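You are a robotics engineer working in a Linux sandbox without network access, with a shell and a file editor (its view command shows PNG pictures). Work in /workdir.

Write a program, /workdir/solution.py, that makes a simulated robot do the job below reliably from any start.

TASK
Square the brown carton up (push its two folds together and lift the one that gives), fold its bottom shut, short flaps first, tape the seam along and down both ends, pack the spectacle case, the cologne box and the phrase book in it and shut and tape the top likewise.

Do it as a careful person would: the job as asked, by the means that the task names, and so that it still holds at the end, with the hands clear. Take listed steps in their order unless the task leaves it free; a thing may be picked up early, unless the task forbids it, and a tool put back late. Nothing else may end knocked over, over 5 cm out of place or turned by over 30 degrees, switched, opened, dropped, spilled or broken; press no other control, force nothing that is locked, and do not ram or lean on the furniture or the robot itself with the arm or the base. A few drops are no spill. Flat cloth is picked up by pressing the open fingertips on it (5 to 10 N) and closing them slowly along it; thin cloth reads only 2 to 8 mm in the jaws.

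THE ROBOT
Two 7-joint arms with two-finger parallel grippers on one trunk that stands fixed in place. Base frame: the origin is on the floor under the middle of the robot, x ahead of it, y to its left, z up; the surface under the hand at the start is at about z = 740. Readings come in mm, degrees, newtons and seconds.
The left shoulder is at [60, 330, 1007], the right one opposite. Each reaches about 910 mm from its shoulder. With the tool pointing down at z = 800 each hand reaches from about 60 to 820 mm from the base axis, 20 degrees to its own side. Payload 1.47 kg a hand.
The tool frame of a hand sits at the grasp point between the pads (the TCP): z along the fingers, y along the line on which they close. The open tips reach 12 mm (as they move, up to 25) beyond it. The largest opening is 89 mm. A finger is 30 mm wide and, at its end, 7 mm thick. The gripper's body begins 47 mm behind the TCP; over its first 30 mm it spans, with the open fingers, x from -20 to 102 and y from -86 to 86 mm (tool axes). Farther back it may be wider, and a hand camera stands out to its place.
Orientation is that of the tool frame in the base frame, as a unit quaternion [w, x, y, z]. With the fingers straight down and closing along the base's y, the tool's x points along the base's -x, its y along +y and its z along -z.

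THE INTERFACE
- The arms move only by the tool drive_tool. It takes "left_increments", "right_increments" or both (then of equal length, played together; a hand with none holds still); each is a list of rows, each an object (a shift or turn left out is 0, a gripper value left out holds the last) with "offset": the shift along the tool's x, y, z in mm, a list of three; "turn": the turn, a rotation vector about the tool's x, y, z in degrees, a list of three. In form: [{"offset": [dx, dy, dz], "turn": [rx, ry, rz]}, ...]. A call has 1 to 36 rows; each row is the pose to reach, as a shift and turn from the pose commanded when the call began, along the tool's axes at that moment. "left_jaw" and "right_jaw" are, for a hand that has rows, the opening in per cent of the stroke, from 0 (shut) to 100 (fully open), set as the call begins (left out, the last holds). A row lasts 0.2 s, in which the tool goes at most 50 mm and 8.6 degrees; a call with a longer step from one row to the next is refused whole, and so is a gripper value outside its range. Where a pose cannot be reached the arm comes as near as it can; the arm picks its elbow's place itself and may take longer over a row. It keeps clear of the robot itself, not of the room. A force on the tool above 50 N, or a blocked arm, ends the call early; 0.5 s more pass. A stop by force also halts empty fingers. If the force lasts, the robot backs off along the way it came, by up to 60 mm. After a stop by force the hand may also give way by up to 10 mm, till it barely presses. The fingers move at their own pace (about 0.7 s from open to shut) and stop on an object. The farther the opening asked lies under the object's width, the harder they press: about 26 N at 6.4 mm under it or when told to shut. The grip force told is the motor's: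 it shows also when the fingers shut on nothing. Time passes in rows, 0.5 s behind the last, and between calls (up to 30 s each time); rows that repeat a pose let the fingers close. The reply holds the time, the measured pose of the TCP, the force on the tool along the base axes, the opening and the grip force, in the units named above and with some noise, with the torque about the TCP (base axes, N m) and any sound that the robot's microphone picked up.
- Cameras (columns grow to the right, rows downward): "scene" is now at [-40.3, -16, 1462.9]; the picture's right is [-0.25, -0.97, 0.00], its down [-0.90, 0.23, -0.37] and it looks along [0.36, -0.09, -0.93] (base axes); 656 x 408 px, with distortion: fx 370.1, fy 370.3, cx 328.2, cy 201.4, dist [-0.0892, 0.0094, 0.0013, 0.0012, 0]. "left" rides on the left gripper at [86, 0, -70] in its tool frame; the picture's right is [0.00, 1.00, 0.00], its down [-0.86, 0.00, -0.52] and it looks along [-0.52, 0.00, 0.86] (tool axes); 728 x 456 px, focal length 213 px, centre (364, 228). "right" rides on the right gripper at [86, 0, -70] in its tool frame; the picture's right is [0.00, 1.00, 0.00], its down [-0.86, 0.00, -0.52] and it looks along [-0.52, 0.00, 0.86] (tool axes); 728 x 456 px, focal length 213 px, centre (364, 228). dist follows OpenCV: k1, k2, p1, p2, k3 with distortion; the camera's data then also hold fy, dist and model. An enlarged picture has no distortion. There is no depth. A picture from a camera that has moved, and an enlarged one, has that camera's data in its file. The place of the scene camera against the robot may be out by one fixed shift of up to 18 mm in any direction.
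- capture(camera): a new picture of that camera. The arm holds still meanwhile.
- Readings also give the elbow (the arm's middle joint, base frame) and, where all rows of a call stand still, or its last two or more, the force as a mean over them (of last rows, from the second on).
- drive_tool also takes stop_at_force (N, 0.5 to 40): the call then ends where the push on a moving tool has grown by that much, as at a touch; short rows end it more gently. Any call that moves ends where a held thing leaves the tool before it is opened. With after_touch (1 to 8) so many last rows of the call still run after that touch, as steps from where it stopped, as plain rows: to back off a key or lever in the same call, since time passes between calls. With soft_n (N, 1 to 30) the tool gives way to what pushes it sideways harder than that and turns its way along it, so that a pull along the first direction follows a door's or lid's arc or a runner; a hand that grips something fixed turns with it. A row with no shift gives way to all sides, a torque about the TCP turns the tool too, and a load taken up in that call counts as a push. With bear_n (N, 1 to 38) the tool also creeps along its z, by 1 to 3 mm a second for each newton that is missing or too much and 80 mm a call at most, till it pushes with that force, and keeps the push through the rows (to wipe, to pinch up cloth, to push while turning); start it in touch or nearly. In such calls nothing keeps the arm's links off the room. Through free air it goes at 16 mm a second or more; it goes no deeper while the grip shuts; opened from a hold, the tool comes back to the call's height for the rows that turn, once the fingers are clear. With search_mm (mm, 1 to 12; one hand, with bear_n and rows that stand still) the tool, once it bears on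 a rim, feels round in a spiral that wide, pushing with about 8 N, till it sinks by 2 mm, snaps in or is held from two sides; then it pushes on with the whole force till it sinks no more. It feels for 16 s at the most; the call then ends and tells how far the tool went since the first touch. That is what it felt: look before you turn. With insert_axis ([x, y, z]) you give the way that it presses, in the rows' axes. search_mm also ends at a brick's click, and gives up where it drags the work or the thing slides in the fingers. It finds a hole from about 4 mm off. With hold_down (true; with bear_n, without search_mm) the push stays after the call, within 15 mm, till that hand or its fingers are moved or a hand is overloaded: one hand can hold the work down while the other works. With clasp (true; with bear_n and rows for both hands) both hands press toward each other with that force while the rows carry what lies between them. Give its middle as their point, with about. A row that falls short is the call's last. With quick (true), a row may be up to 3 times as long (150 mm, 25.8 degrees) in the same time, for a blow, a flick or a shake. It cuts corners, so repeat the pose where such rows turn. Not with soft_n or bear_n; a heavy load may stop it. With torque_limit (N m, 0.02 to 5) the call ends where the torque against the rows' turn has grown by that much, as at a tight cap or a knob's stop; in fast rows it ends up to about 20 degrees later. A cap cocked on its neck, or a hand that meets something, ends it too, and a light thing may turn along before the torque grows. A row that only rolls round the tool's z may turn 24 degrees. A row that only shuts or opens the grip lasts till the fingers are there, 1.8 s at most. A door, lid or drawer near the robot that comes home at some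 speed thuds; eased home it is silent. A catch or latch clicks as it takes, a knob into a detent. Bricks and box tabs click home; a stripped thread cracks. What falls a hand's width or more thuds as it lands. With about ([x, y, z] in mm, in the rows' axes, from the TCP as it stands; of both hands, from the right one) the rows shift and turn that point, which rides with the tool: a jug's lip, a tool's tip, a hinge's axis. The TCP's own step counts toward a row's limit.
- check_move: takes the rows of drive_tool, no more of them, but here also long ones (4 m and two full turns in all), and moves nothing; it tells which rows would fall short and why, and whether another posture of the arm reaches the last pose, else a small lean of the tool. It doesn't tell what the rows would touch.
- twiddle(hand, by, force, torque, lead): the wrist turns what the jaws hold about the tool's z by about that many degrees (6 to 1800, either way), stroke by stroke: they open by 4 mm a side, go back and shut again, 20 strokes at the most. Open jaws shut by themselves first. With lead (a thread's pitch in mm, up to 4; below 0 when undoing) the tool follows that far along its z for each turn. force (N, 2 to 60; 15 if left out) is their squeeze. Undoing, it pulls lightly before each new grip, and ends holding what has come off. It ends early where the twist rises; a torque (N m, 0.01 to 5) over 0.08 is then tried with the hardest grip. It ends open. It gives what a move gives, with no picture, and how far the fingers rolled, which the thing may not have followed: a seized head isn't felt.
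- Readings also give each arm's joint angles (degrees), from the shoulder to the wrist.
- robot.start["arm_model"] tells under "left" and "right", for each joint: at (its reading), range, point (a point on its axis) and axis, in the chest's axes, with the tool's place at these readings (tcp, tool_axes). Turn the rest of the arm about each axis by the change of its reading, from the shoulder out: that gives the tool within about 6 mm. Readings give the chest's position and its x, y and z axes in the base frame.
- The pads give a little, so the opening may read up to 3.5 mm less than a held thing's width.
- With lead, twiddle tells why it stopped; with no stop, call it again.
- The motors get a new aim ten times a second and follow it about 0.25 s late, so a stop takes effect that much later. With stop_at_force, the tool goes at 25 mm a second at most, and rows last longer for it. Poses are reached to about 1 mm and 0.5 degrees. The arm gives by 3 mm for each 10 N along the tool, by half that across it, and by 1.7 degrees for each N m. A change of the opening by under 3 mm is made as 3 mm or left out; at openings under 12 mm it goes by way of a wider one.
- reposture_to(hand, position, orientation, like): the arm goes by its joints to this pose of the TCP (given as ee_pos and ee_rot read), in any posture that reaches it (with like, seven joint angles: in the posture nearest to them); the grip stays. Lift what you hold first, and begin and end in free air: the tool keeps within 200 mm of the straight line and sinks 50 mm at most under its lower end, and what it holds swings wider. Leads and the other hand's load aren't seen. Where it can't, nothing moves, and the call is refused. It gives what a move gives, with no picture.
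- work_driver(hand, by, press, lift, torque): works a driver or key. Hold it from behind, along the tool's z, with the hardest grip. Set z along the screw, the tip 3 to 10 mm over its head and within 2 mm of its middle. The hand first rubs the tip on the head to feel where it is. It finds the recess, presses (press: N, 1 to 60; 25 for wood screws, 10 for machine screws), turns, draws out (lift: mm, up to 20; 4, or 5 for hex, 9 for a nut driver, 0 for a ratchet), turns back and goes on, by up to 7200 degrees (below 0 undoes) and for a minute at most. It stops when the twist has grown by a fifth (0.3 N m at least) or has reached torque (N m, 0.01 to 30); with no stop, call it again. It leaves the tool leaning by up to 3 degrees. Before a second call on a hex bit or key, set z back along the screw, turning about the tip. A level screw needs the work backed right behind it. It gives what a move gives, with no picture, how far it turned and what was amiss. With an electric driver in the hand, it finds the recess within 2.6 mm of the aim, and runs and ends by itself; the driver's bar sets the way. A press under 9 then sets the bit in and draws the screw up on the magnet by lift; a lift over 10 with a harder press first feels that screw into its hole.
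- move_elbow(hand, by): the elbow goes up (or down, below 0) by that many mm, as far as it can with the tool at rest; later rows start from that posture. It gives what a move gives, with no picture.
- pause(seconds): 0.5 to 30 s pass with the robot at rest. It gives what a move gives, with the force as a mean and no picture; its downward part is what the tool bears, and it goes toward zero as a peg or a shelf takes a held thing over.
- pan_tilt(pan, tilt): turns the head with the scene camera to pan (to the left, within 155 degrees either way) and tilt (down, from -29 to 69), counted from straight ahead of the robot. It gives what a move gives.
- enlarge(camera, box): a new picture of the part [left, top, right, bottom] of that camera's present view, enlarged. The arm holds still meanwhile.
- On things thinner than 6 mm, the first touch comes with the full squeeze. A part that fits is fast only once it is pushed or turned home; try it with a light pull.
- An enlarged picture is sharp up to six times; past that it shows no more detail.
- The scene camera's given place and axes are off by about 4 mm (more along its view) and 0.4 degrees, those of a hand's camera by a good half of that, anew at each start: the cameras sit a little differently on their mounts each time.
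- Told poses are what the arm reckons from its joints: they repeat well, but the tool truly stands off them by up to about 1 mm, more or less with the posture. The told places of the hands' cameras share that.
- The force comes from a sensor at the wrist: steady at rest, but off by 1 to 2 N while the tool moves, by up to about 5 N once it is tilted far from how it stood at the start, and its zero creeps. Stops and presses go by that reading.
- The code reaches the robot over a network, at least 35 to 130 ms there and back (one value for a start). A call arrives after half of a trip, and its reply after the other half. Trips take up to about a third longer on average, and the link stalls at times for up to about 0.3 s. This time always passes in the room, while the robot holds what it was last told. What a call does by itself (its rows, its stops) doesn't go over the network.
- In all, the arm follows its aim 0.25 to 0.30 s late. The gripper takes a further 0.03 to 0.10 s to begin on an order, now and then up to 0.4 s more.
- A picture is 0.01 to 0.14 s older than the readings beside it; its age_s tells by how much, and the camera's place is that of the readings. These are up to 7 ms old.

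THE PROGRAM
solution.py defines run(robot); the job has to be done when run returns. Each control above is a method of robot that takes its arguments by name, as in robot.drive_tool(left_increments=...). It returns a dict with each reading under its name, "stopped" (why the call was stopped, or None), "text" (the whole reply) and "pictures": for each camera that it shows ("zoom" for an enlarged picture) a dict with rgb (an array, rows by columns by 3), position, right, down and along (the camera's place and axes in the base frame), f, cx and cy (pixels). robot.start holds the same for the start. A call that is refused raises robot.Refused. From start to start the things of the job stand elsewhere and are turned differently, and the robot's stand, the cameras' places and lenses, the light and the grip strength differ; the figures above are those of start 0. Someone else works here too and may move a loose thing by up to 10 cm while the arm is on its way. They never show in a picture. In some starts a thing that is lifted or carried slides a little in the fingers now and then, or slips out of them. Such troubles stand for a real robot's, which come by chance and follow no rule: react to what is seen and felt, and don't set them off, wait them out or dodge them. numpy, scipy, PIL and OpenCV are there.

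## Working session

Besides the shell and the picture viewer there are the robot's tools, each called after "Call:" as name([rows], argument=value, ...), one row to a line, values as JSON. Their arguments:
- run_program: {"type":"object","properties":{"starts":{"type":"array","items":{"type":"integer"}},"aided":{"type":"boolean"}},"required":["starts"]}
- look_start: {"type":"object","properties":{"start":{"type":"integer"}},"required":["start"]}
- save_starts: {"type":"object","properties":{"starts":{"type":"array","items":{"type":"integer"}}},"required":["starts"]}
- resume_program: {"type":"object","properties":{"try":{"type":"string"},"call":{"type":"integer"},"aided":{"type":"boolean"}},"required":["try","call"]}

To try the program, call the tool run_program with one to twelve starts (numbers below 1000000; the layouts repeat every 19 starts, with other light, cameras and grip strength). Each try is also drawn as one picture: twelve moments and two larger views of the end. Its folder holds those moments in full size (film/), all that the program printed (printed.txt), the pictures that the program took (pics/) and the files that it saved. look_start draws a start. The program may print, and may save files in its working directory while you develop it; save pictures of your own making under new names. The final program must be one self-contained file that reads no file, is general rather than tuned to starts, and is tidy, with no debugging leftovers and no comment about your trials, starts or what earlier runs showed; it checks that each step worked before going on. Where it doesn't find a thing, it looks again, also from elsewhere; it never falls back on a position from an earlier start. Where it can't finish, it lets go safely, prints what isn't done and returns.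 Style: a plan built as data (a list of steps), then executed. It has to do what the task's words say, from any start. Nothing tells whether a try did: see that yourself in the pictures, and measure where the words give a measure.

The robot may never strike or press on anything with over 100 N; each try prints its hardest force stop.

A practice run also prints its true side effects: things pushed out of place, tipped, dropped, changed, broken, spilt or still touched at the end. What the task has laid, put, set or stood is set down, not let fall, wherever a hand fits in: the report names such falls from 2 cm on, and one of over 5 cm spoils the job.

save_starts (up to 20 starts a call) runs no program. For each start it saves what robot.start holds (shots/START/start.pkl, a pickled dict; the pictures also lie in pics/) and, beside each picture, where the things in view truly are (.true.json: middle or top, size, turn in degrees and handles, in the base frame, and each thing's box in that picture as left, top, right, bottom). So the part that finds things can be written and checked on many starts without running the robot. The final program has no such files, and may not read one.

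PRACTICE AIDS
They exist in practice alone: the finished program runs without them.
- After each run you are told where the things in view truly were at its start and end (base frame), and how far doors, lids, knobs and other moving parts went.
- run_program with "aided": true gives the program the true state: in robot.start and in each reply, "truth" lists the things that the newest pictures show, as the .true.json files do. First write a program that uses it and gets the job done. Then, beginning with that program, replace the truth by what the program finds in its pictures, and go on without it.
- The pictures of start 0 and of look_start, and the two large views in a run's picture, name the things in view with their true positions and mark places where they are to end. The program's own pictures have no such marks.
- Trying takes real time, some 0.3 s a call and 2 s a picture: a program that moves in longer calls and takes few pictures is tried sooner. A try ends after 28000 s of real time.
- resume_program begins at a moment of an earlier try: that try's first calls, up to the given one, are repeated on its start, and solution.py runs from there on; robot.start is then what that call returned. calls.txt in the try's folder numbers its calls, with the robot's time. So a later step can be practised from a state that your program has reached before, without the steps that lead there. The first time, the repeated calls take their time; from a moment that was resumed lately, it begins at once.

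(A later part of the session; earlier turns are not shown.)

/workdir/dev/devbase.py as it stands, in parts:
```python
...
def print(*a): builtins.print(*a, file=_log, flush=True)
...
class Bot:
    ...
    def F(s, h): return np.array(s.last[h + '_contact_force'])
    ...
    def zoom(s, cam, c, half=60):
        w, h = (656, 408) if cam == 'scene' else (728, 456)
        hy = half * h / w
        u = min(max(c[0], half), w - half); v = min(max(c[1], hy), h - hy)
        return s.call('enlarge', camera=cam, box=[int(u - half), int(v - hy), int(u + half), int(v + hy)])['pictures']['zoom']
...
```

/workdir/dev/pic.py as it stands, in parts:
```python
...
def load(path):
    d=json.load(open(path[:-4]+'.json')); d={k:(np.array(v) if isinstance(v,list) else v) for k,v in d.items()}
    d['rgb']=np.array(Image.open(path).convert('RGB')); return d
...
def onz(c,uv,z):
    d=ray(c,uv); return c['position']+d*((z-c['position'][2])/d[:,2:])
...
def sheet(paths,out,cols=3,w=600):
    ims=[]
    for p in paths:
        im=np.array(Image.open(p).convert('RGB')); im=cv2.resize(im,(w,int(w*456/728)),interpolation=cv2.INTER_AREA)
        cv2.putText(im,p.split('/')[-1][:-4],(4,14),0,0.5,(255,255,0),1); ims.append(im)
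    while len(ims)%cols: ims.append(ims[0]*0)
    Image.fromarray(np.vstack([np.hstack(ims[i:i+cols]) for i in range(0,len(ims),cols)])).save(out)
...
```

View /tmp/s.png

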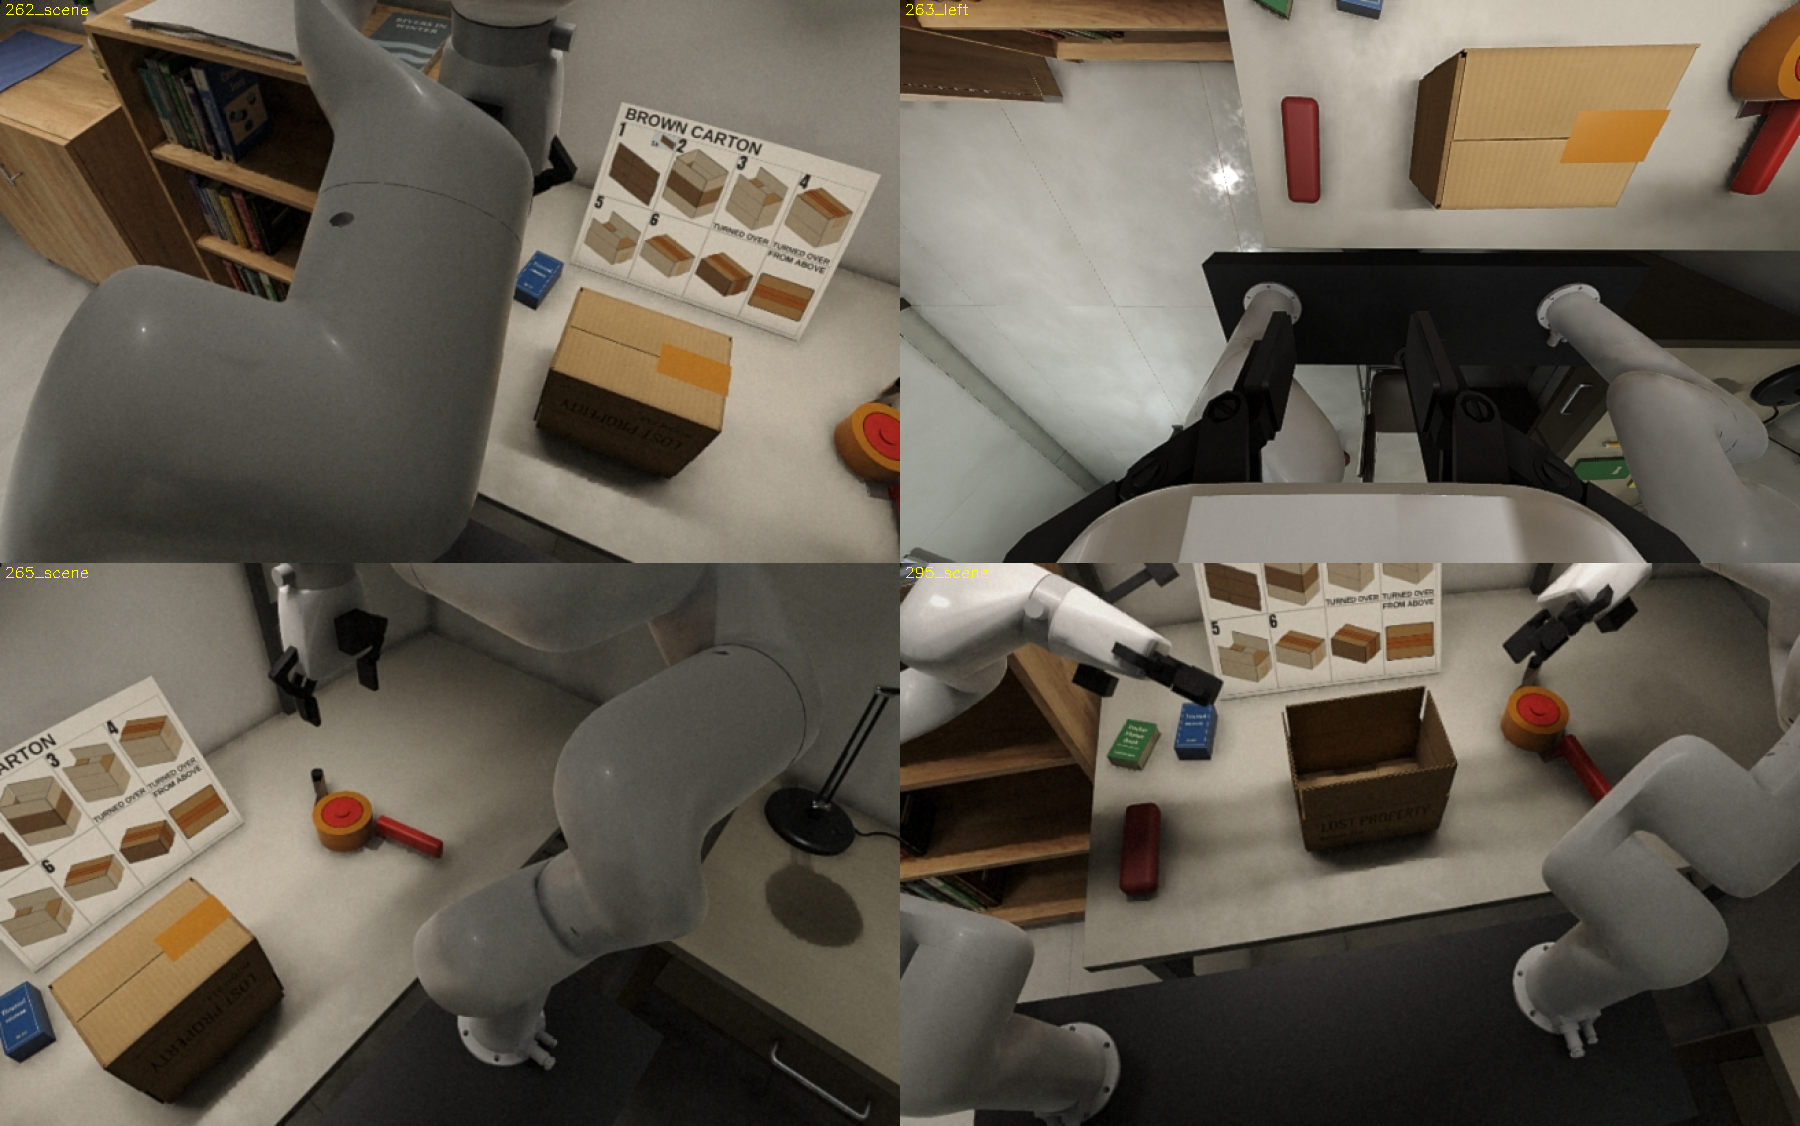

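```bash
cd /workdir && cat > /tmp/t.py <<'E'
import sys; sys.path.insert(0,'dev')
from pic import *
np.set_printoptions(precision=0,suppress=True)
c=load('runs/024_start1/pics/263_left.png'); k=728/900
print('shelf foot',onz(c,[[(1062-900)*k,100*k],[(1048-900)*k,62*k]],0)); print('table corner',onz(c,[[(1265-900)*k,248*k],[(1226-900)*k,2*k]],740))
c=load('runs/024_start1/pics/262_scene.png'); k=656/900
print('shelf top front',onz(c,[[85*k,30*k],[305*k,72*k],[440*k,70*k]],1050), 'leaflet',onz(c,[[571*k,268*k],[795*k,343*k]],740),onz(c,[[621*k,102*k],[880*k,175*k]],1005))
c=load('runs/025_start1/pics/295_scene.png')
print('shelf side',onz(c,[[(1090-900)*k,(770-563)*k],[(1000-900)*k,(650-563)*k]],740))
c=load('runs/024_start1/pics/265_scene.png')
print('lamp',onz(c,[[810*k,(822-563)*k]],740),'post',onz(c,[[285*k,(710-563)*k]],740),'corner',onz(c,[[430*k,(632-563)*k]],740))
import json
for k in range(14,19):
    T={}
    for cam in('scene','left','right'):
        T.update({t['name']:t for t in json.load(open(f'/workdir/shots/{k}/pics/000_{cam}.true.json'))['things']})
    print(k,[(n[:22],t['centre'][:2],t.get('yaw')) for n,t in T.items() if 'flap' not in n and 'centre' in t and 'of the' not in n])
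E
python3 /tmp/t.py; python3 - <<'E'
import pickle
s=pickle.load(open('/workdir/shots/1/start.pkl','rb')); print(s.keys()); print(s['text'][:1500]); print({k:(v if k!='rgb' else v.shape) for k,v in s['pictures']['scene'].items()}); print(s['arm_model']['left'])
E
```

```text
shelf foot [[ 483. 1261.    0.]
 [ 596. 1248.    0.]]
table corner [[202. 327. 740.]
 [548. 321. 740.]]
shelf top front [[ 596. 1166. 1050.]
 [ 619.  611. 1050.]
 [ 717.  403. 1050.]] leaflet [[ 665.  104.  740.]
 [ 667. -310.  740.]] [[ 831.  109. 1005.]
 [ 823. -314. 1005.]]
shelf side [[571. 348. 740.]
 [936. 576. 740.]]
lamp [[ -166. -1053.   740.]] post [[ 932. -604.  740.]] corner [[  911. -1111.   740.]]
14 [('spectacle case', [321.0, 55.0], 101.0), ('cologne box', [466.0, 5.0], -130.0), ('phrase book', [619.0, 68.0], 26.0), ('brown carton back wall', [485.0, -362.0], None), ('brown carton left wall', [513.0, -189.0], None), ('red tape gun', [473.0, -552.0], 2.0)]
15 [('brown carton', [554.0, -229.0], -79.0), ('spectacle case', [403.0, 137.0], -162.0), ('cologne box', [417.0, -11.0], -36.0), ('phrase book', [560.0, -1.0], -30.0), ('brown carton left wall', [547.0, -195.0], None), ('brown carton back wall', [581.0, -367.0], None)]
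16 [('brown carton', [481.0, -174.0], -102.0), ('spectacle case', [335.0, 131.0], 141.0), ('cologne box', [535.0, 173.0], 83.0), ('phrase book', [505.0, 34.0], 139.0), ('brown carton left wall', [488.0, -140.0], None), ('brown carton back wall', [451.0, -311.0], None), ('grey paperback book', [730.0, 370.0], -84.0)]
17 [('brown carton', [526.0, -129.0], -109.0), ('spectacle case', [420.0, 186.0], -179.0), ('cologne box', [443.0, 87.0], -58.0), ('phrase book', [656.0, 189.0], 139.0), ('brown carton back wall', [481.0, -261.0], None), ('brown carton left wall', [538.0, -95.0], None), ('carton leaflet', [797.0, -156.0], -100.0)]
18 [('brown carton', [339.0, -163.0], -81.0), ('spectacle case', [340.0, 138.0], 8.0), ('cologne box', [351.0, 33.0], -78.0), ('phrase book', [655.0, 81.0], 138.0), ('brown carton back wall', [360.0, -301.0], None), ('carton leaflet', [650.0, -222.0], -100.0), ('brown carton left wall', [333.0, -128.0], None), ('red tape gun', [515.0, -580.0], 11.0), ('grey paperback book', [730.0, 370.0], -84.0)]
dict_keys(['stopped', 'text', 'time', 'left_ee_pos', 'left_ee_rot', 'left_contact_force', 'left_torque', 'left_width', 'left_finger_force', 'left_joint angles', 'left_elbow', 'right_ee_pos', 'right_ee_rot', 'right_contact_force', 'right_torque', 'right_width', 'right_finger_force', 'right_joint angles', 'right_elbow', 'chest position', 'chest axes', 'head pan, tilt', 'pictures', 'arm_model'])
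time: 0.0
left_ee_pos: [407.2, 220.2, 1038.6]
left_ee_rot: [0.0, 0.0, 1.0, 0.0]
left_contact_force: [0.0, 0.0, 0.0]
left_torque: [0.0, 0.0, 0.0]
left_width: 88.7
left_finger_force: 0.0
left_joint angles: [86.9, -42.2, -50.8, 125.1, -31.5, 85.4, -132.6]
left_elbow: [91.0, 504.1, 1246.0]
right_ee_pos: [439.3, -145.0, 996.5]
right_ee_rot: [0.0, -0.001, 1.0, 0.0]
right_contact_force: [0.0, 0.0, 0.0]
right_torque: [0.0, 0.0, 0.0]
right_width: 88.7
right_finger_force: 0.0
right_joint angles: [80.9, -16.4, -49.8, 122.6, -13.4, 68.7, -142.9]
right_elbow: [92.0, -385.8, 1298.1]
chest position: [0.2, 0.1, 1007.1]
chest axes: [[1.0, 0.0, 0.0], [0.0, 1.0, 0.0], [0.0, 0.0, 1.0]]
head pan, tilt: [4.2, 56.2]
{'position': array([ -20.7,    6.1, 1478.1]), 'right': array([ 0.0741, -0.9973,  0.    ]), 'down': array([-0.8289, -0.0616, -0.556 ]), 'along': array([ 0.5545,  0.0412, -0.8312]), 'f': 378.5, 'cx': 328.2, 'cy': 201.4, 'fy': 378.8, 'dist': array([-0.0892,  0.0094,  0.0013,  0.0012,  0.    ]), 'model': 'radial', 'age_s': 0.042, 'rgb': (408, 656, 3)}
{'at': [86.86, -42.21, -50.77, 125.14, -31.49, 85.44, -132.62], 'range': [[-175.0, 175.0], [-116.0, 118.0], [-175.0, 175.0], [-3.0, 181.0], [-175.0, 175.0], [-95.0, 178.0], [-175.0, 175.0]], 'point': [[60.0, 330.0, 0.0], [60.0, 330.0, 0.0], [49.2, 526.6, 217.0], [91.2, 504.2, 239.3], [355.5, 276.4, 278.3], [355.5, 276.4, 278.3], [407.1, 220.4, 181.3]], 'axis': [[0.0, 0.0, -1.0], [0.9985, 0.0548, 0.0], [0.0368, -0.6709, -0.7406], [0.6001, 0.6075, -0.5204], [-0.6747, 0.7339, 0.0787], [0.7362, 0.6767, 0.0003], [-0.0008, 0.0003, 1.0]], 'slides': [False, False, False, False, False, False, False], 'tcp': [407.2, 220.4, 31.5], 'tool_axes': [[-1.0, 0.0005, -0.0008], [0.0005, 1.0, -0.0003], [0.0008, -0.0003, -1.0]]}
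```

```bash
cd /workdir && for r in 007 008 009 010; do echo "### $r"; sed -n '/^def run/,$p' runs/${r}_start1/solution.py; [ -f runs/${r}_start1/log.txt ] && cut -c1-150 runs/${r}_start1/log.txt | grep -v '>>' | head -42; done
```

```text
### 007
def run(robot):
    b = Bot(robot)
    c = V(390, -40, 740)
    Lf = c + V(0, 107, 0); Rf = c + V(0, -247, 0)
    b.repost('right', V(400, -450, 1000), down(0))
    t = Lf + V(-48, -5, 5)
    b.repost('left', *look_pose(t, [1, -0.25, -0.55], 200, [0, 0, -1]), seed=(20, 0, 0, 140, 0, 40, -140))
    b.zoom('left', (364, 228), 61)
    b.repost('left', V(400, 0, 950), down(0)); b.jaw('left', 0)
    t = Rf + V(-48, 5, 5)
    b.repost('right', *look_pose(t, [1, 0.25, -0.55], 200, [0, 0, -1]), seed=(20, 0, 0, 140, 0, 40, -140))
    b.zoom('right', (364, 228), 61)
    b.repost('left', V(450, 0, 1000), down(0))
    b.repost('right', *look_pose(V(450, 0, 1030), [0, 1, 0], 330, [0, 0, 1]))
    b.zoom('right', (364, 228), 120)
    b.go('left', R=down(90))
    b.zoom('right', (364, 228), 120)
    b.jaw('left', 100)
    b.zoom('right', (364, 228), 120)
    b.go('left', R=down(90) ); b.jaw('left', 40)
    b.zoom('right', (364, 228), 120)
1R r [ 400.4 -450.2 1000. ] e [ 0.4 -0.2  0. ] 0.4 F [-0.1 -0.1  0. ] w 88.7
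     q [ -8 -22  -9 133  -3  68 -16] [ -8 -22  -9 133  -3  69 -15]
2R l [276.8  78.1 822.9] e [-0.4 -0.1 -0.1] 0.3 F [1.8 0.6 0.6] w 88.7
     q [   9  -26   47  172  -34    3 -101] [   9  -26   47  172  -32    3 -104]
4R l [400.3   0.  949.7] e [ 0.3  0.  -0.3] 0.2 F [-0.2 -0.2 -0.1] w 88.7
     q [ 15   2  29 117  -1  60  45] [ 19   1  24 117   0  60  44]
5 l [400.1   0.  949.6] e [ 0.1  0.  -0.4] 0.1 F [-0.3 -0.2 -0.1] w 0.0
### 008
def run(robot):
    b = Bot(robot)
    b.repost('left', V(450, 0, 1000), down(0)); b.jaw('left', 0)
    b.repost('right', *look_pose(V(450, 0, 1040), [0, 1, 0], 330, [0, 0, -1]), seed=(0, 0, 0, 120, -60, 60, -90))
    b.zoom('right', (364, 228), 120)
    b.go('left', R=down(90))
    b.zoom('right', (364, 228), 120)
    b.jaw('left', 100)
    b.zoom('right', (364, 228), 120)
    b.go('left', R=down(0) )
    b.zoom('right', (364, 228), 120)
1R l [ 450.8    0.  1000.8] e [0.8 0.  0.8] 0.0 F [-0.3  0.2 -0.2] w 0.0
     q [ 14   7  27 103  -3  70  43] [ 19   7  22 103  -2  69  42]
2 l [ 450.2   -0.1 1000.5] e [ 0.2 -0.1  0.5] 0.1 F [-0.4  0.3 -0.3] w 0.0
3R r [ 450.3 -225.5 1077.9] e [0.3 0.1 0.5] 0.2 F [0.6 0.6 0.7] w 88.7
     q [  86   32 -118  123   72  116   51] [ 173 -114   15  108  -75  146 -173]
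5 l [ 450.1   -0.2 1000.3] e [ 0.1 -0.2  0.3] 0.2 F [-0.3 -0.1 -0.2] w 0.0
7 l [ 449.9   -0.2 1000.3] e [-0.1 -0.2  0.3] 0.2 F [-0.1 -0.1 -0.1] w 88.7
9 l [ 450.2   -0.1 1000.5] e [ 0.2 -0.1  0.5] 0.2 F [-0.2 -0.1  0. ] w 88.7
### 009
def run(robot):
    b = Bot(robot)
    c = V(390, -40, 740)
    Lf = c + V(0, 107, 0); Rf = c + V(0, -247, 0)
    TIP = 22
    def tip(p, R): return (p - R[:, 2] * TIP + R[:, 0] * 15, R)
    RL = down(90); RR = down(-90)
    b.repost('left', *tip(Lf + V(0, 10, 100), RL), seed=(20,0,0,130,0,50,-60)); b.repost('right', *tip(Rf + V(0, -10, 100), RR), seed=(0,0,0,130,0,50,-90))
    b.play({h: [b.cmd[h]] * 2 for h in b.cmd}, {'left': 50, 'right': 50})
    b.call('pan_tilt', pan=-10, tilt=58)
    b.play({'left': line(b.cmd['left'], tip(Lf + V(0, 6, 8), RL), 15), 'right': line(b.cmd['right'], tip(Rf + V(0, -6, 8), RR), 15)})
    for h in b.cmd:
        b.by(h, V(0, 0, -15), step=1, stop_at_force=3); b.by(h, V(0, 0, 1))
    def clasp(dl, dr, n, f):
        b.play({h: [(b.cmd[h][0] + d * (i + 1) / n, b.cmd[h][1]) for i in range(n)] for h, d in (('left', dl), ('right', dr))}, clasp=True, bear_n=f)
        for h in b.cmd:
            F = b.F(h); b.cmd[h] = (b.meas(h)[0] - F * V(.35, .35, .35), b.cmd[h][1])
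        b.see()
        return b.T['left wall']['now'] > 6
    O = V(0, 0, 0)
    for a in [(O, O, 10, 12), (O, O, 10, 22), (15 * Z, O, 10, 22), (20 * Z, O, 10, 22), (O, O, 10, 32), (-35 * Z, O, 10, 22), (O, 20 * Z, 10, 22), (O, 20 * Z, 10, 22)]:
        if clasp(*a): break
1R l [390.3  92.3 862.3] e [0.3 0.3 0.3] 0.1 F [-0.3 -0.1  0.1] w 88.7
     q [ 33  -2   2 139   0  43 125] [ 24  -2  11 139   0  43 125]
2R r [ 390.2 -312.3  862. ] e [ 0.2 -0.3  0. ] 0.4 F [0.  0.3 0.2] w 88.7
     q [ -8 -18  11 153   5  43  88] [-10 -18  13 153   6  44  88]
3 l [390.4  92.3 862.4] e [0.4 0.3 0.4] 0.2 F [-0.1 -0.1  0. ] w 44.5
3 r [ 389.8 -312.4  861.8] e [-0.2 -0.4 -0.2] 0.4 F [0.  0.4 0.1] w 44.9
5 l [389.6  88.2 769.7] e [-0.4  0.2 -0.3] 0.1 F [-0.1 -0.3  0.2] w 44.5
5 r [ 389.8 -308.1  769.9] e [-0.2 -0.1 -0.1] 0.3 F [0.  0.1 0.1] w 44.9
6 l [390.4  88.  763.7] e [0. 0. 0.] 0.0 F [ 0.  -0.2  0.4] w 44.5
7 l [390.2  87.9 764.7] e [-0.2 -0.1  0. ] 0.0 F [ 0.  -0.1 -0.3] w 44.5
8 r [ 390.2 -308.   763.8] e [0. 0. 0.] 0.0 F [0.2 0.  0.4] w 44.9
9 r [ 389.7 -307.9  764.7] e [-0.5  0.1 -0.1] 0.0 F [ 0.2  0.1 -0.1] w 44.9
10 l [390.2  80.3 764.5] e [ 0.  -7.5 -0.2] 0.8 F [ 0.1 12.   4.8] w 44.5 q [ 34  12   2 140  -1  27 128]
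10 r [ 389.3 -298.6  765. ] e [-0.9  9.4  0.2] 0.4 F [  0.3 -13.6   0.3] w 44.9 q [ -8   0  13 157   0  22  96]
   wall 2 ? | B lrfb 0 ? 0 0 | T 0 ? 0 0 ([390.0, -39.0, 742.0], -90.0, 0)
12 l [390.3  80.3 764.4] e [0.1 4.2 1.6] 1.4 F [-1.2 20.   8.1] w 44.9
12 r [ 389.  -298.3  765.1] e [-0.2 -4.5  0.2] 0.6 F [  0.2 -22.8   0.6] w 44.9
   wall 2 ? | B lrfb 0 ? 0 0 | T 0 ? 0 0 ([390.0, -39.0, 742.0], -90.0, 0)
14 l [389.2  81.7 774.8] e [-1.5  8.4 -1.8] 1.9 F [ 0.  22.9 -0.2] w 44.5 q [ 34  11   2 139  -2  30 129]
14 r [ 388.8 -296.4  764.5] e [-0.1 -6.1 -0.4] 0.7 F [ -0.7 -22.7  -0.3] w 44.9 q [ -8   0  14 157  -1  21  97]
   wall 4 ? | B lrfb 0 ? 0 0 | T 0 ? 0 0 ([388.0, -37.0, 747.0], -90.0, 3)
16 l [389.7  80.1 795.7] e [0.5 6.4 0.8] 1.7 F [-0.1 21.5  1.4] w 44.5 q [ 34   8   2 139  -2  34 129]
16 r [ 388.7 -296.4  764.2] e [-0.3 -7.9 -0.4] 0.6 F [ -0.1 -21.7  -0.8] w 44.9 q [ -8   0  14 157  -1  21  97]
   wall 10 ? | B lrfb 0 0 0 0 | T 0 ? 0 0 ([389.0, -38.0, 757.0], -90.0, 9)
### 010
def run(robot):
    b = Bot(robot)
    def clasp(dl, dr, n, f):
        b.play({h: [(b.cmd[h][0] + d * (i + 1) / n, b.cmd[h][1]) for i in range(n)] for h, d in (('left', dl), ('right', dr))}, clasp=True, bear_n=f)
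        for h in b.cmd:
            F = b.F(h); b.cmd[h] = (b.meas(h)[0] - F * V(.35, .35, .35), b.cmd[h][1])
        b.see()
    O = V(0, 0, 0)
    clasp(O, O, 6, 8)
    def arc(a0, a1):
        p0 = b.cmd['left'][0].copy(); c0, s0 = cs(a0)
        b.play({'left': [(p0 + 210 * V(0, cs(a)[0] - c0, cs(a)[1] - s0), b.cmd['left'][1]) for a in np.linspace(a0, a1, 9)[1:]] }); b.show('right'); b.see()
    arc(9, 20); arc(20, 35); arc(35, 50); arc(50, 62)
    for i in range(4):
        b.by('left', V(0, 10, 0), step=3); b.see()
    b.by('left', V(0, 30, 40)); b.see()
    b.call('pause', seconds=10); b.see()
1 l [389.9  79.  798.3] e [ 0.  -1.1  2.5] 1.0 F [-0.1  7.7 -0.2] w 44.5
1 r [ 389.6 -297.8  763.8] e [ 0.8 -1.2 -0.4] 0.5 F [-0.3 -7.6 -0.1] w 44.9
   wall 10 ? | B lrfb 0 0 0 0 | T 0 ? 0 0 ([390.0, -39.0, 759.0], -90.0, 9)
3 l [389.5  70.4 838.9] e [-0.4  4.2  1.6] 1.0 F [0.1 9.  1. ] w 44.5
3 r [ 389.5 -298.7  763.7] e [-0.2 -3.6 -0.1] 0.4 F [-0.5 -9.9  0.3] w 44.9
   wall 18 ? | B lrfb 0 0 0 0 | T 0 ? 0 0 ([389.0, -44.0, 782.0], -90.0, 19)
5 l [389.8  44.7 888.8] e [-0.1  3.8  2.8] 1.4 F [-0.3  6.1  2.6] w 44.5
5 r [ 389.7 -297.5  763.7] e [-0.  -2.4 -0.1] 0.3 F [-0.1 -6.7 -0.1] w 44.9
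   wall 37 ? | B lrfb 0 0 0 0 | T 0 ? 0 0 ([389.0, -55.0, 804.0], -90.0, 36)
7 l [389.1   7.2 930.5] e [-0.8  3.3  4.1] 1.4 F [-0.1  3.3  1.4] w 44.5
7 r [ 389.6 -296.5  763.6] e [-0.1 -1.4 -0.2] 0.4 F [-0.4 -3.7  0.2] w 44.9
   wall 54 54 | B lrfb 0 0 0 0 | T 0 ? 0 0 ([389.0, -73.0, 825.0], -90.0, 52)
9 l [388.3 -29.9 956.3] e [-1.6  2.6  5.4] 1.7 F [0.1 2.2 0.8] w 44.5 q [ 39   3   8 114   0  61 138]
9 r [ 389.5 -295.6  763.7] e [-0.2 -0.5 -0.1] 0.5 F [-0.3 -2.   0.4] w 44.9
   wall 63 63 | B lrfb 0 0 0 0 | T 0 ? 0 0 ([389.0, -89.0, 838.0], -90.0, 64)
11 l [388.6 -19.7 955.6] e [-1.3  2.8  4.7] 1.7 F [-0.1  1.3  0.3] w 44.5
   wall 58 58 | B lrfb 0 0 0 0 | T 0 ? 0 0 ([389.0, -84.0, 840.0], -90.0, 61)
13 l [388.1  -9.3 955.6] e [-1.8  3.2  4.7] 1.7 F [-0.2  0.8  0.2] w 44.5
   wall 51 51 | B lrfb 0 0 0 0 | T 0 ? 0 0 ([388.0, -79.0, 843.0], -90.0, 57)
15 l [388.2   0.8 954.7] e [-1.7  3.3  3.8] 1.6 F [-0.3  0.8  0. ] w 44.5
   wall 45 45 | B lrfb 0 0 0 0 | T 0 ? 0 0 ([389.0, -75.0, 846.0], -90.0, 53)
17 l [387.9  10.1 955. ] e [-2.   2.6  4.1] 1.6 F [-0.4  0.3 -0.2] w 44.5
   wall 38 38 | B lrfb 0 0 0 0 | T 0 ? 0 0 ([388.0, -71.0, 850.0], -90.0, 50)
19 l [387.3  41.4 993. ] e [-2.6  3.9  2.1] 1.7 F [-0.3 -0.3 -0.5] w 44.5
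   wall 20 ? | B lrfb 0 0 0 0 | T 0 ? 0 0 ([391.0, -26.0, 742.0], -90.0, 0)
   wall 20 ? | B lrfb 0 0 0 0 | T 0 ? 0 0 ([391.0, -26.0, 742.0], -90.0, 0)
```

```bash
cd /workdir && cut -c1-150 runs/011_start1/log.txt | grep -v '>>'; cat runs/011_start1/calls.txt | head -20 | tr '\n' ';'
```

```text
1 l [389.9  79.5 798.8] e [ 0.  -0.6  3. ] 1.1 F [-0.1  6.  -0.4] w 44.5
1 r [ 390.  -297.7  763.8] e [ 1.2 -1.1 -0.4] 0.5 F [-0.5 -5.7 -0.4] w 44.9
2 l [390.1  64.6 844. ] e [0.1 1.8 0.3] 0.6 F [-0.1  6.8  0.4] w 44.5
2 r [ 389.1 -301.8  773.5] e [-0.9 -2.7 -1. ] 0.2 F [ 0.  -6.8 -2.2] w 44.9
to 33
   wall 26 26 | B lrfb 0 0 0 0 | T 0 0 0 0 ([389.0, -48.0, 782.0], -90.0, 22)
4 l [390.8  22.8 908.1] e [0.8 1.8 4.6] 0.3 F [-2.4 10.1  7.5] w 44.9
4 r [ 389.7 -263.1  856.1] e [-0.3 -3.6  2.1] 0.2 F [-2.8 -9.1  5.9] w 45.2
to 90
   wall 88 88 | B lrfb 0 0 0 0 | T 0 0 0 0 ([390.0, -69.0, 813.0], -90.0, 43)
6 l [391.2  -6.8 933.3] e [1.2 0.4 6.3] 0.0 F [-2.4  8.5  9.5] w 44.9 q [ 38   2   7 119   0  57 135]
6 r [ 390.2 -242.2  872. ] e [ 0.2 -1.5  2.3] 0.4 F [-0.5 -4.6  3.4] w 45.2
to 110
   wall 110 110 | B lrfb 0 0 0 0 | T 0 0 0 0 ([390.0, -84.0, 826.0], -90.0, 54)
8 l [391.2   8.2 920.5] e [1.2 0.8 4.6] 0.1 F [0.  6.6 6.4] w 44.5
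8 r [ 389.3 -251.5  863.3] e [-0.7 -1.   1.1] 0.4 F [ 0.5 -2.5  1.6] w 45.2
to 100
   wall 100 100 | B lrfb 0 0 0 0 | T 0 0 0 0 ([390.0, -77.0, 820.0], -90.0, 48)
10 l [391.2  21.3 907. ] e [1.2 0.3 3.5] 0.2 F [-1.2  6.4  5.4] w 44.5
10 r [ 389.5 -260.5  854.8] e [-0.5 -1.   0.8] 0.4 F [ 0.1 -3.4  2.2] w 44.9
to 90
   wall 90 90 | B lrfb 0 0 0 0 | T 0 0 0 0 ([390.0, -71.0, 813.0], -90.0, 43)
12 l [390.8  34.2 892.5] e [0.8 0.7 2.5] 0.3 F [-0.2  5.   3.1] w 44.5
12 r [ 389.9 -268.7  846.5] e [-0.1 -0.9  1.5] 0.3 F [ 0.7 -3.7  2.4] w 44.9
to 80
   wall 80 80 | B lrfb 0 0 0 0 | T 0 0 0 0 ([390.0, -64.0, 806.0], -90.0, 38)
14 l [390.9 -39.1 950.6] e [ 0.9 -0.8  6.5] 0.1 F [-1.9  5.4  8.6] w 44.9 q [ 38   3   8 116   3  56 135]
14 r [ 389.5 -220.7  880.5] e [-0.5 -0.5 -0.2] 0.5 F [ 0.2 -1.7 -0.6] w 44.9
to 130
   wall 132 132 | B lrfb 0 0 0 0 | T 0 0 0 0 ([390.0, -103.0, 835.0], -91.0, 64)
16 l [390.7 -23.4 941.6] e [ 0.7 -0.6  4.7] 0.4 F [-0.8  4.7  6.5] w 44.9
16 r [ 389.8 -231.2  876.6] e [-0.2 -1.   0.4] 0.5 F [-0.1 -1.3  0.6] w 44.9
to 120
   wall 122 122 | B lrfb 0 0 0 0 | T 0 0 0 0 ([390.0, -94.0, 830.0], -91.0, 58)
18 l [390.5  -7.9 930.6] e [ 0.5 -0.7  3.6] 0.3 F [-1.1  3.8  4.5] w 44.5
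18 r [ 389.5 -241.1  870.1] e [-0.5 -0.4  0.4] 0.5 F [-0.4 -1.5  1.3] w 44.9
to 110
   wall 112 112 | B lrfb 0 0 0 0 | T 0 0 0 0 ([390.0, -87.0, 825.0], -90.0, 53)
20 l [390.3   6.6 918. ] e [ 0.3 -0.8  2.1] 0.2 F [-0.1  2.2  1.6] w 44.5
20 r [ 389.4 -251.4  862.3] e [-0.6 -0.9  0.1] 0.4 F [ 0.  -0.8 -0.3] w 44.9
to 100
   wall 102 102 | B lrfb 0 0 0 0 | T 0 0 0 0 ([390.0, -80.0, 819.0], -90.0, 47)
22 l [396.2 -52.1 963.7] e [0. 0. 0.] 0.0 F [-1.3  3.4  2.2] w 43.5
22 r [ 387.  -220.9  872.4] e [0. 0. 0.] 0.0 F [ 1.3 -3.6 -2.3] w 44.9
to 150
   wall 135 135 | B lrfb 0 0 0 0 | T 0 0 0 0 ([390.0, -103.0, 844.0], -99.0, 73)
24 l [390.  -38.5 949.9] e [ 0.  -0.2  5.8] 0.4 F [-3.7  5.8  9.6] w 44.5
24 r [ 390.5 -219.7  882.2] e [0.5 0.5 1.5] 0.4 F [-0.1 -0.9 -0.5] w 44.9
to 130
   wall 133 133 | B lrfb 0 0 0 0 | T 0 0 0 0 ([389.0, -103.0, 835.0], -90.0, 63)
26 l [390.3  -6.7 928.9] e [0.3 0.5 1.9] 0.3 F [-0.3  4.8  5.2] w 43.9
26 r [ 390.2 -240.6  870.5] e [0.2 0.1 0.8] 0.2 F [ 0.2 -1.3  0.4] w 44.9
to 110
   wall 112 112 | B lrfb 0 0 0 0 | T 0 0 0 0 ([389.0, -87.0, 824.0], -90.0, 52)
28 l [390.    7.6 916. ] e [0.  0.2 0.1] 0.2 F [-0.2  3.   2.8] w 43.5
28 r [ 390. -250.  863.] e [0.  0.5 0.8] 0.2 F [ 0.  -1.1  0.7] w 44.9
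to 100
   wall 102 102 | B lrfb 0 0 0 0 | T 0 0 0 0 ([389.0, -81.0, 817.0], -90.0, 47)
30 l [389.8  21.  903.3] e [-0.2 -0.  -0.2] 0.5 F [-0.3  0.6  0.5] w 43.5
30 r [ 389.8 -259.   854.6] e [-0.2  0.5  0.6] 0.2 F [ 0.3 -0.6 -0.2] w 44.9
to 90
   wall 92 92 | B lrfb 0 0 0 0 | T 0 0 0 0 ([389.0, -74.0, 811.0], -90.0, 42)
32 l [389.3  33.5 890.2] e [-0.7  0.   0.2] 0.4 F [-0.2  0.4 -0.2] w 43.5
32 r [ 389.6 -267.4  845.7] e [-0.4  0.4  0.7] 0.3 F [-0.3 -0.6 -0.3] w 44.9
to 80
   wall 82 82 | B lrfb 0 0 0 0 | T 0 0 0 0 ([389.0, -67.0, 804.0], -90.0, 36)
34 l [389.  133.2 950. ] e [-1.  -0.3  0. ] 0.5 F [-0.4 -0.6 -0.2] w 43.5
34 r [ 389.7 -368.1  946. ] e [-0.3 -0.3  1. ] 0.3 F [-0.1 -0.1 -0.1] w 44.9
   wall 74 74 | B lrfb 0 0 0 0 | T 0 0 0 0 ([389.0, -40.0, 742.0], -90.0, 0)
   wall 74 74 | B lrfb 0 0 0 0 | T 0 0 0 0 ([389.0, -40.0, 742.0], -90.0, 0)
1 5.8 s reposture_to;2 11.2 s reposture_to;3 12.6 s drive_tool;4 13.9 s pan_tilt;5 15.9 s drive_tool;6 18.2 s drive_tool;7 19.1 s drive_tool;8 21.6 s drive_tool;9 22.4 s drive_tool;10 25.0 s drive_tool;11 25.1 s capture;12 27.8 s drive_tool;13 27.9 s capture;14 30.5 s drive_tool;15 30.6 s capture;16 33.2 s drive_tool;17 35.0 s drive_tool;18 37.7 s drive_tool;19 37.8 s capture;20 40.4 s drive_tool;
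```

```bash
cd /workdir
grep -h '>>' runs/*/log.txt | sed 's/[0-9.]\+/N/g' | sort | uniq -c | sort -rn | cut -c1-260 | head -30; grep -B3 -A4 'left the tool' runs/02[123]*/log.txt | cut -c1-200 | head -50; python3 -c "
import sys; sys.path.insert(0,'dev')
from pic import *
import glob
ps=sorted(glob.glob('runs/008_start1/pics/*zoom.png')); sheet(ps,'/tmp/s.png',2,728)"
```

```text
     19    >> hardest press of base, trunk or arm so far: N N
      9    >> stops so far: N, the hardest at N N
      6    >> heard: rip
      4    >> stopped in row N (left hand): the force on the tool changed 
      3    >> the right wrist leant on something, up to N N
      3    >> stopped in row N (right hand): the force on the tool passed its limit at N N (the readings are from after the stop); the commanded pose is now the measured one
      3    >> stopped in row N (right hand): the force on the tool changed
      3    >> stopped in row N (right hand): the force on the tool change
      3    >> stopped in row N (left hand): the held thing left the tool; the commanded pose is now the measured one
      3    >> heard: snap
      1    >> stopped in row N (right hand): the arm was blocked (hand on something outside); the commanded pose is now the measured one
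      1    >> right hand out of reach, approached as far as the arm can: row N (row N: joint N, N at its end (N is at the shoulder); short by N mm and N degrees)
      1    >> left hand out of reach, approached as far as the arm can: row N (row N: joint N at its end (N is at the shoulder); short by N mm and N degrees)
      1    >> heard: thud
runs/021_start1/log.txt-      roller [-233.8   -1.2  -60.6]
runs/021_start1/log.txt-   wall 89 89 | B lrfb 90 90 90 90 | T 0 ? -1 3 ([326.0, -59.0, 859.0], -92.0, 90)
runs/021_start1/log.txt-24 r [ 387.3 -420.2 1183.6] e [-0.1  1.4  1.5] 0.9 F [ 0.7  0.7 -4.1] T [-0.34, 0.0, 0.1] w 22.1
runs/021_start1/log.txt:   >> stopped in row 5 (left hand): the held thing left the tool; the commanded pose is now the measured one
runs/021_start1/log.txt-25 l [394.6   5.  942.3] e [0. 0. 0.] 0.0 F [-0.5 -0.4  0.4] T [0.1, -0.06, 0.03] w 54.4
runs/021_start1/log.txt-   wall 89 89 | B lrfb 90 90 90 90 | T 0 ? 0 1 ([324.0, -59.0, 859.0], -92.0, 90)
runs/021_start1/log.txt-27 l [ 394.4    5.5 1141.8] e [-0.2  0.5 -0.5] 0.2 F [-0.2 -0.3  0.4] T [0.1, -0.04, 0.01] w 54.4
runs/021_start1/log.txt-   wall 89 89 | B lrfb 90 90 90 90 | T 0 ? 0 1 ([324.0, -59.0, 859.0], -92.0, 90)
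--
runs/022_start1/log.txt-   wall 89 89 | B lrfb 90 90 90 90 | T 0 0 -5 ? ([330.0, -59.0, 859.0], -92.0, 90)
runs/022_start1/log.txt-   >> heard: snap
runs/022_start1/log.txt-(-260, 100, 40) roller [-262.1   -1.4   99.6] F [-0.1  0.8 -4.3] -0.34 L [-2.2  1.6 19.1]
runs/022_start1/log.txt:   >> stopped in row 5 (left hand): the held thing left the tool; the commanded pose is now the measured one
--
runs/023_start1/log.txt:   >> stopped in row 1 (left hand): the held thing left the tool; the commanded pose is now the measured one
runs/023_start1/log.txt-(-105, 9, 45) roller [-103.1   -0.4   12. ] F [0.1 1.  2.2] 0.45
runs/023_start1/log.txt-(-112, 10, 55) roller [-112.9   -0.1    8.9] F [ 0.5  0.6 -4.2] -0.35
runs/023_start1/log.txt-(-118, 4, 55) roller [-118.7   -0.9    3.8] F [-0.1 -0.4 -2.7] -0.24
runs/023_start1/log.txt-(-114, -5, 55) roller [-117.5   -0.7   -7.3] F [-0.1 -1.5 -4.1] -0.63
```

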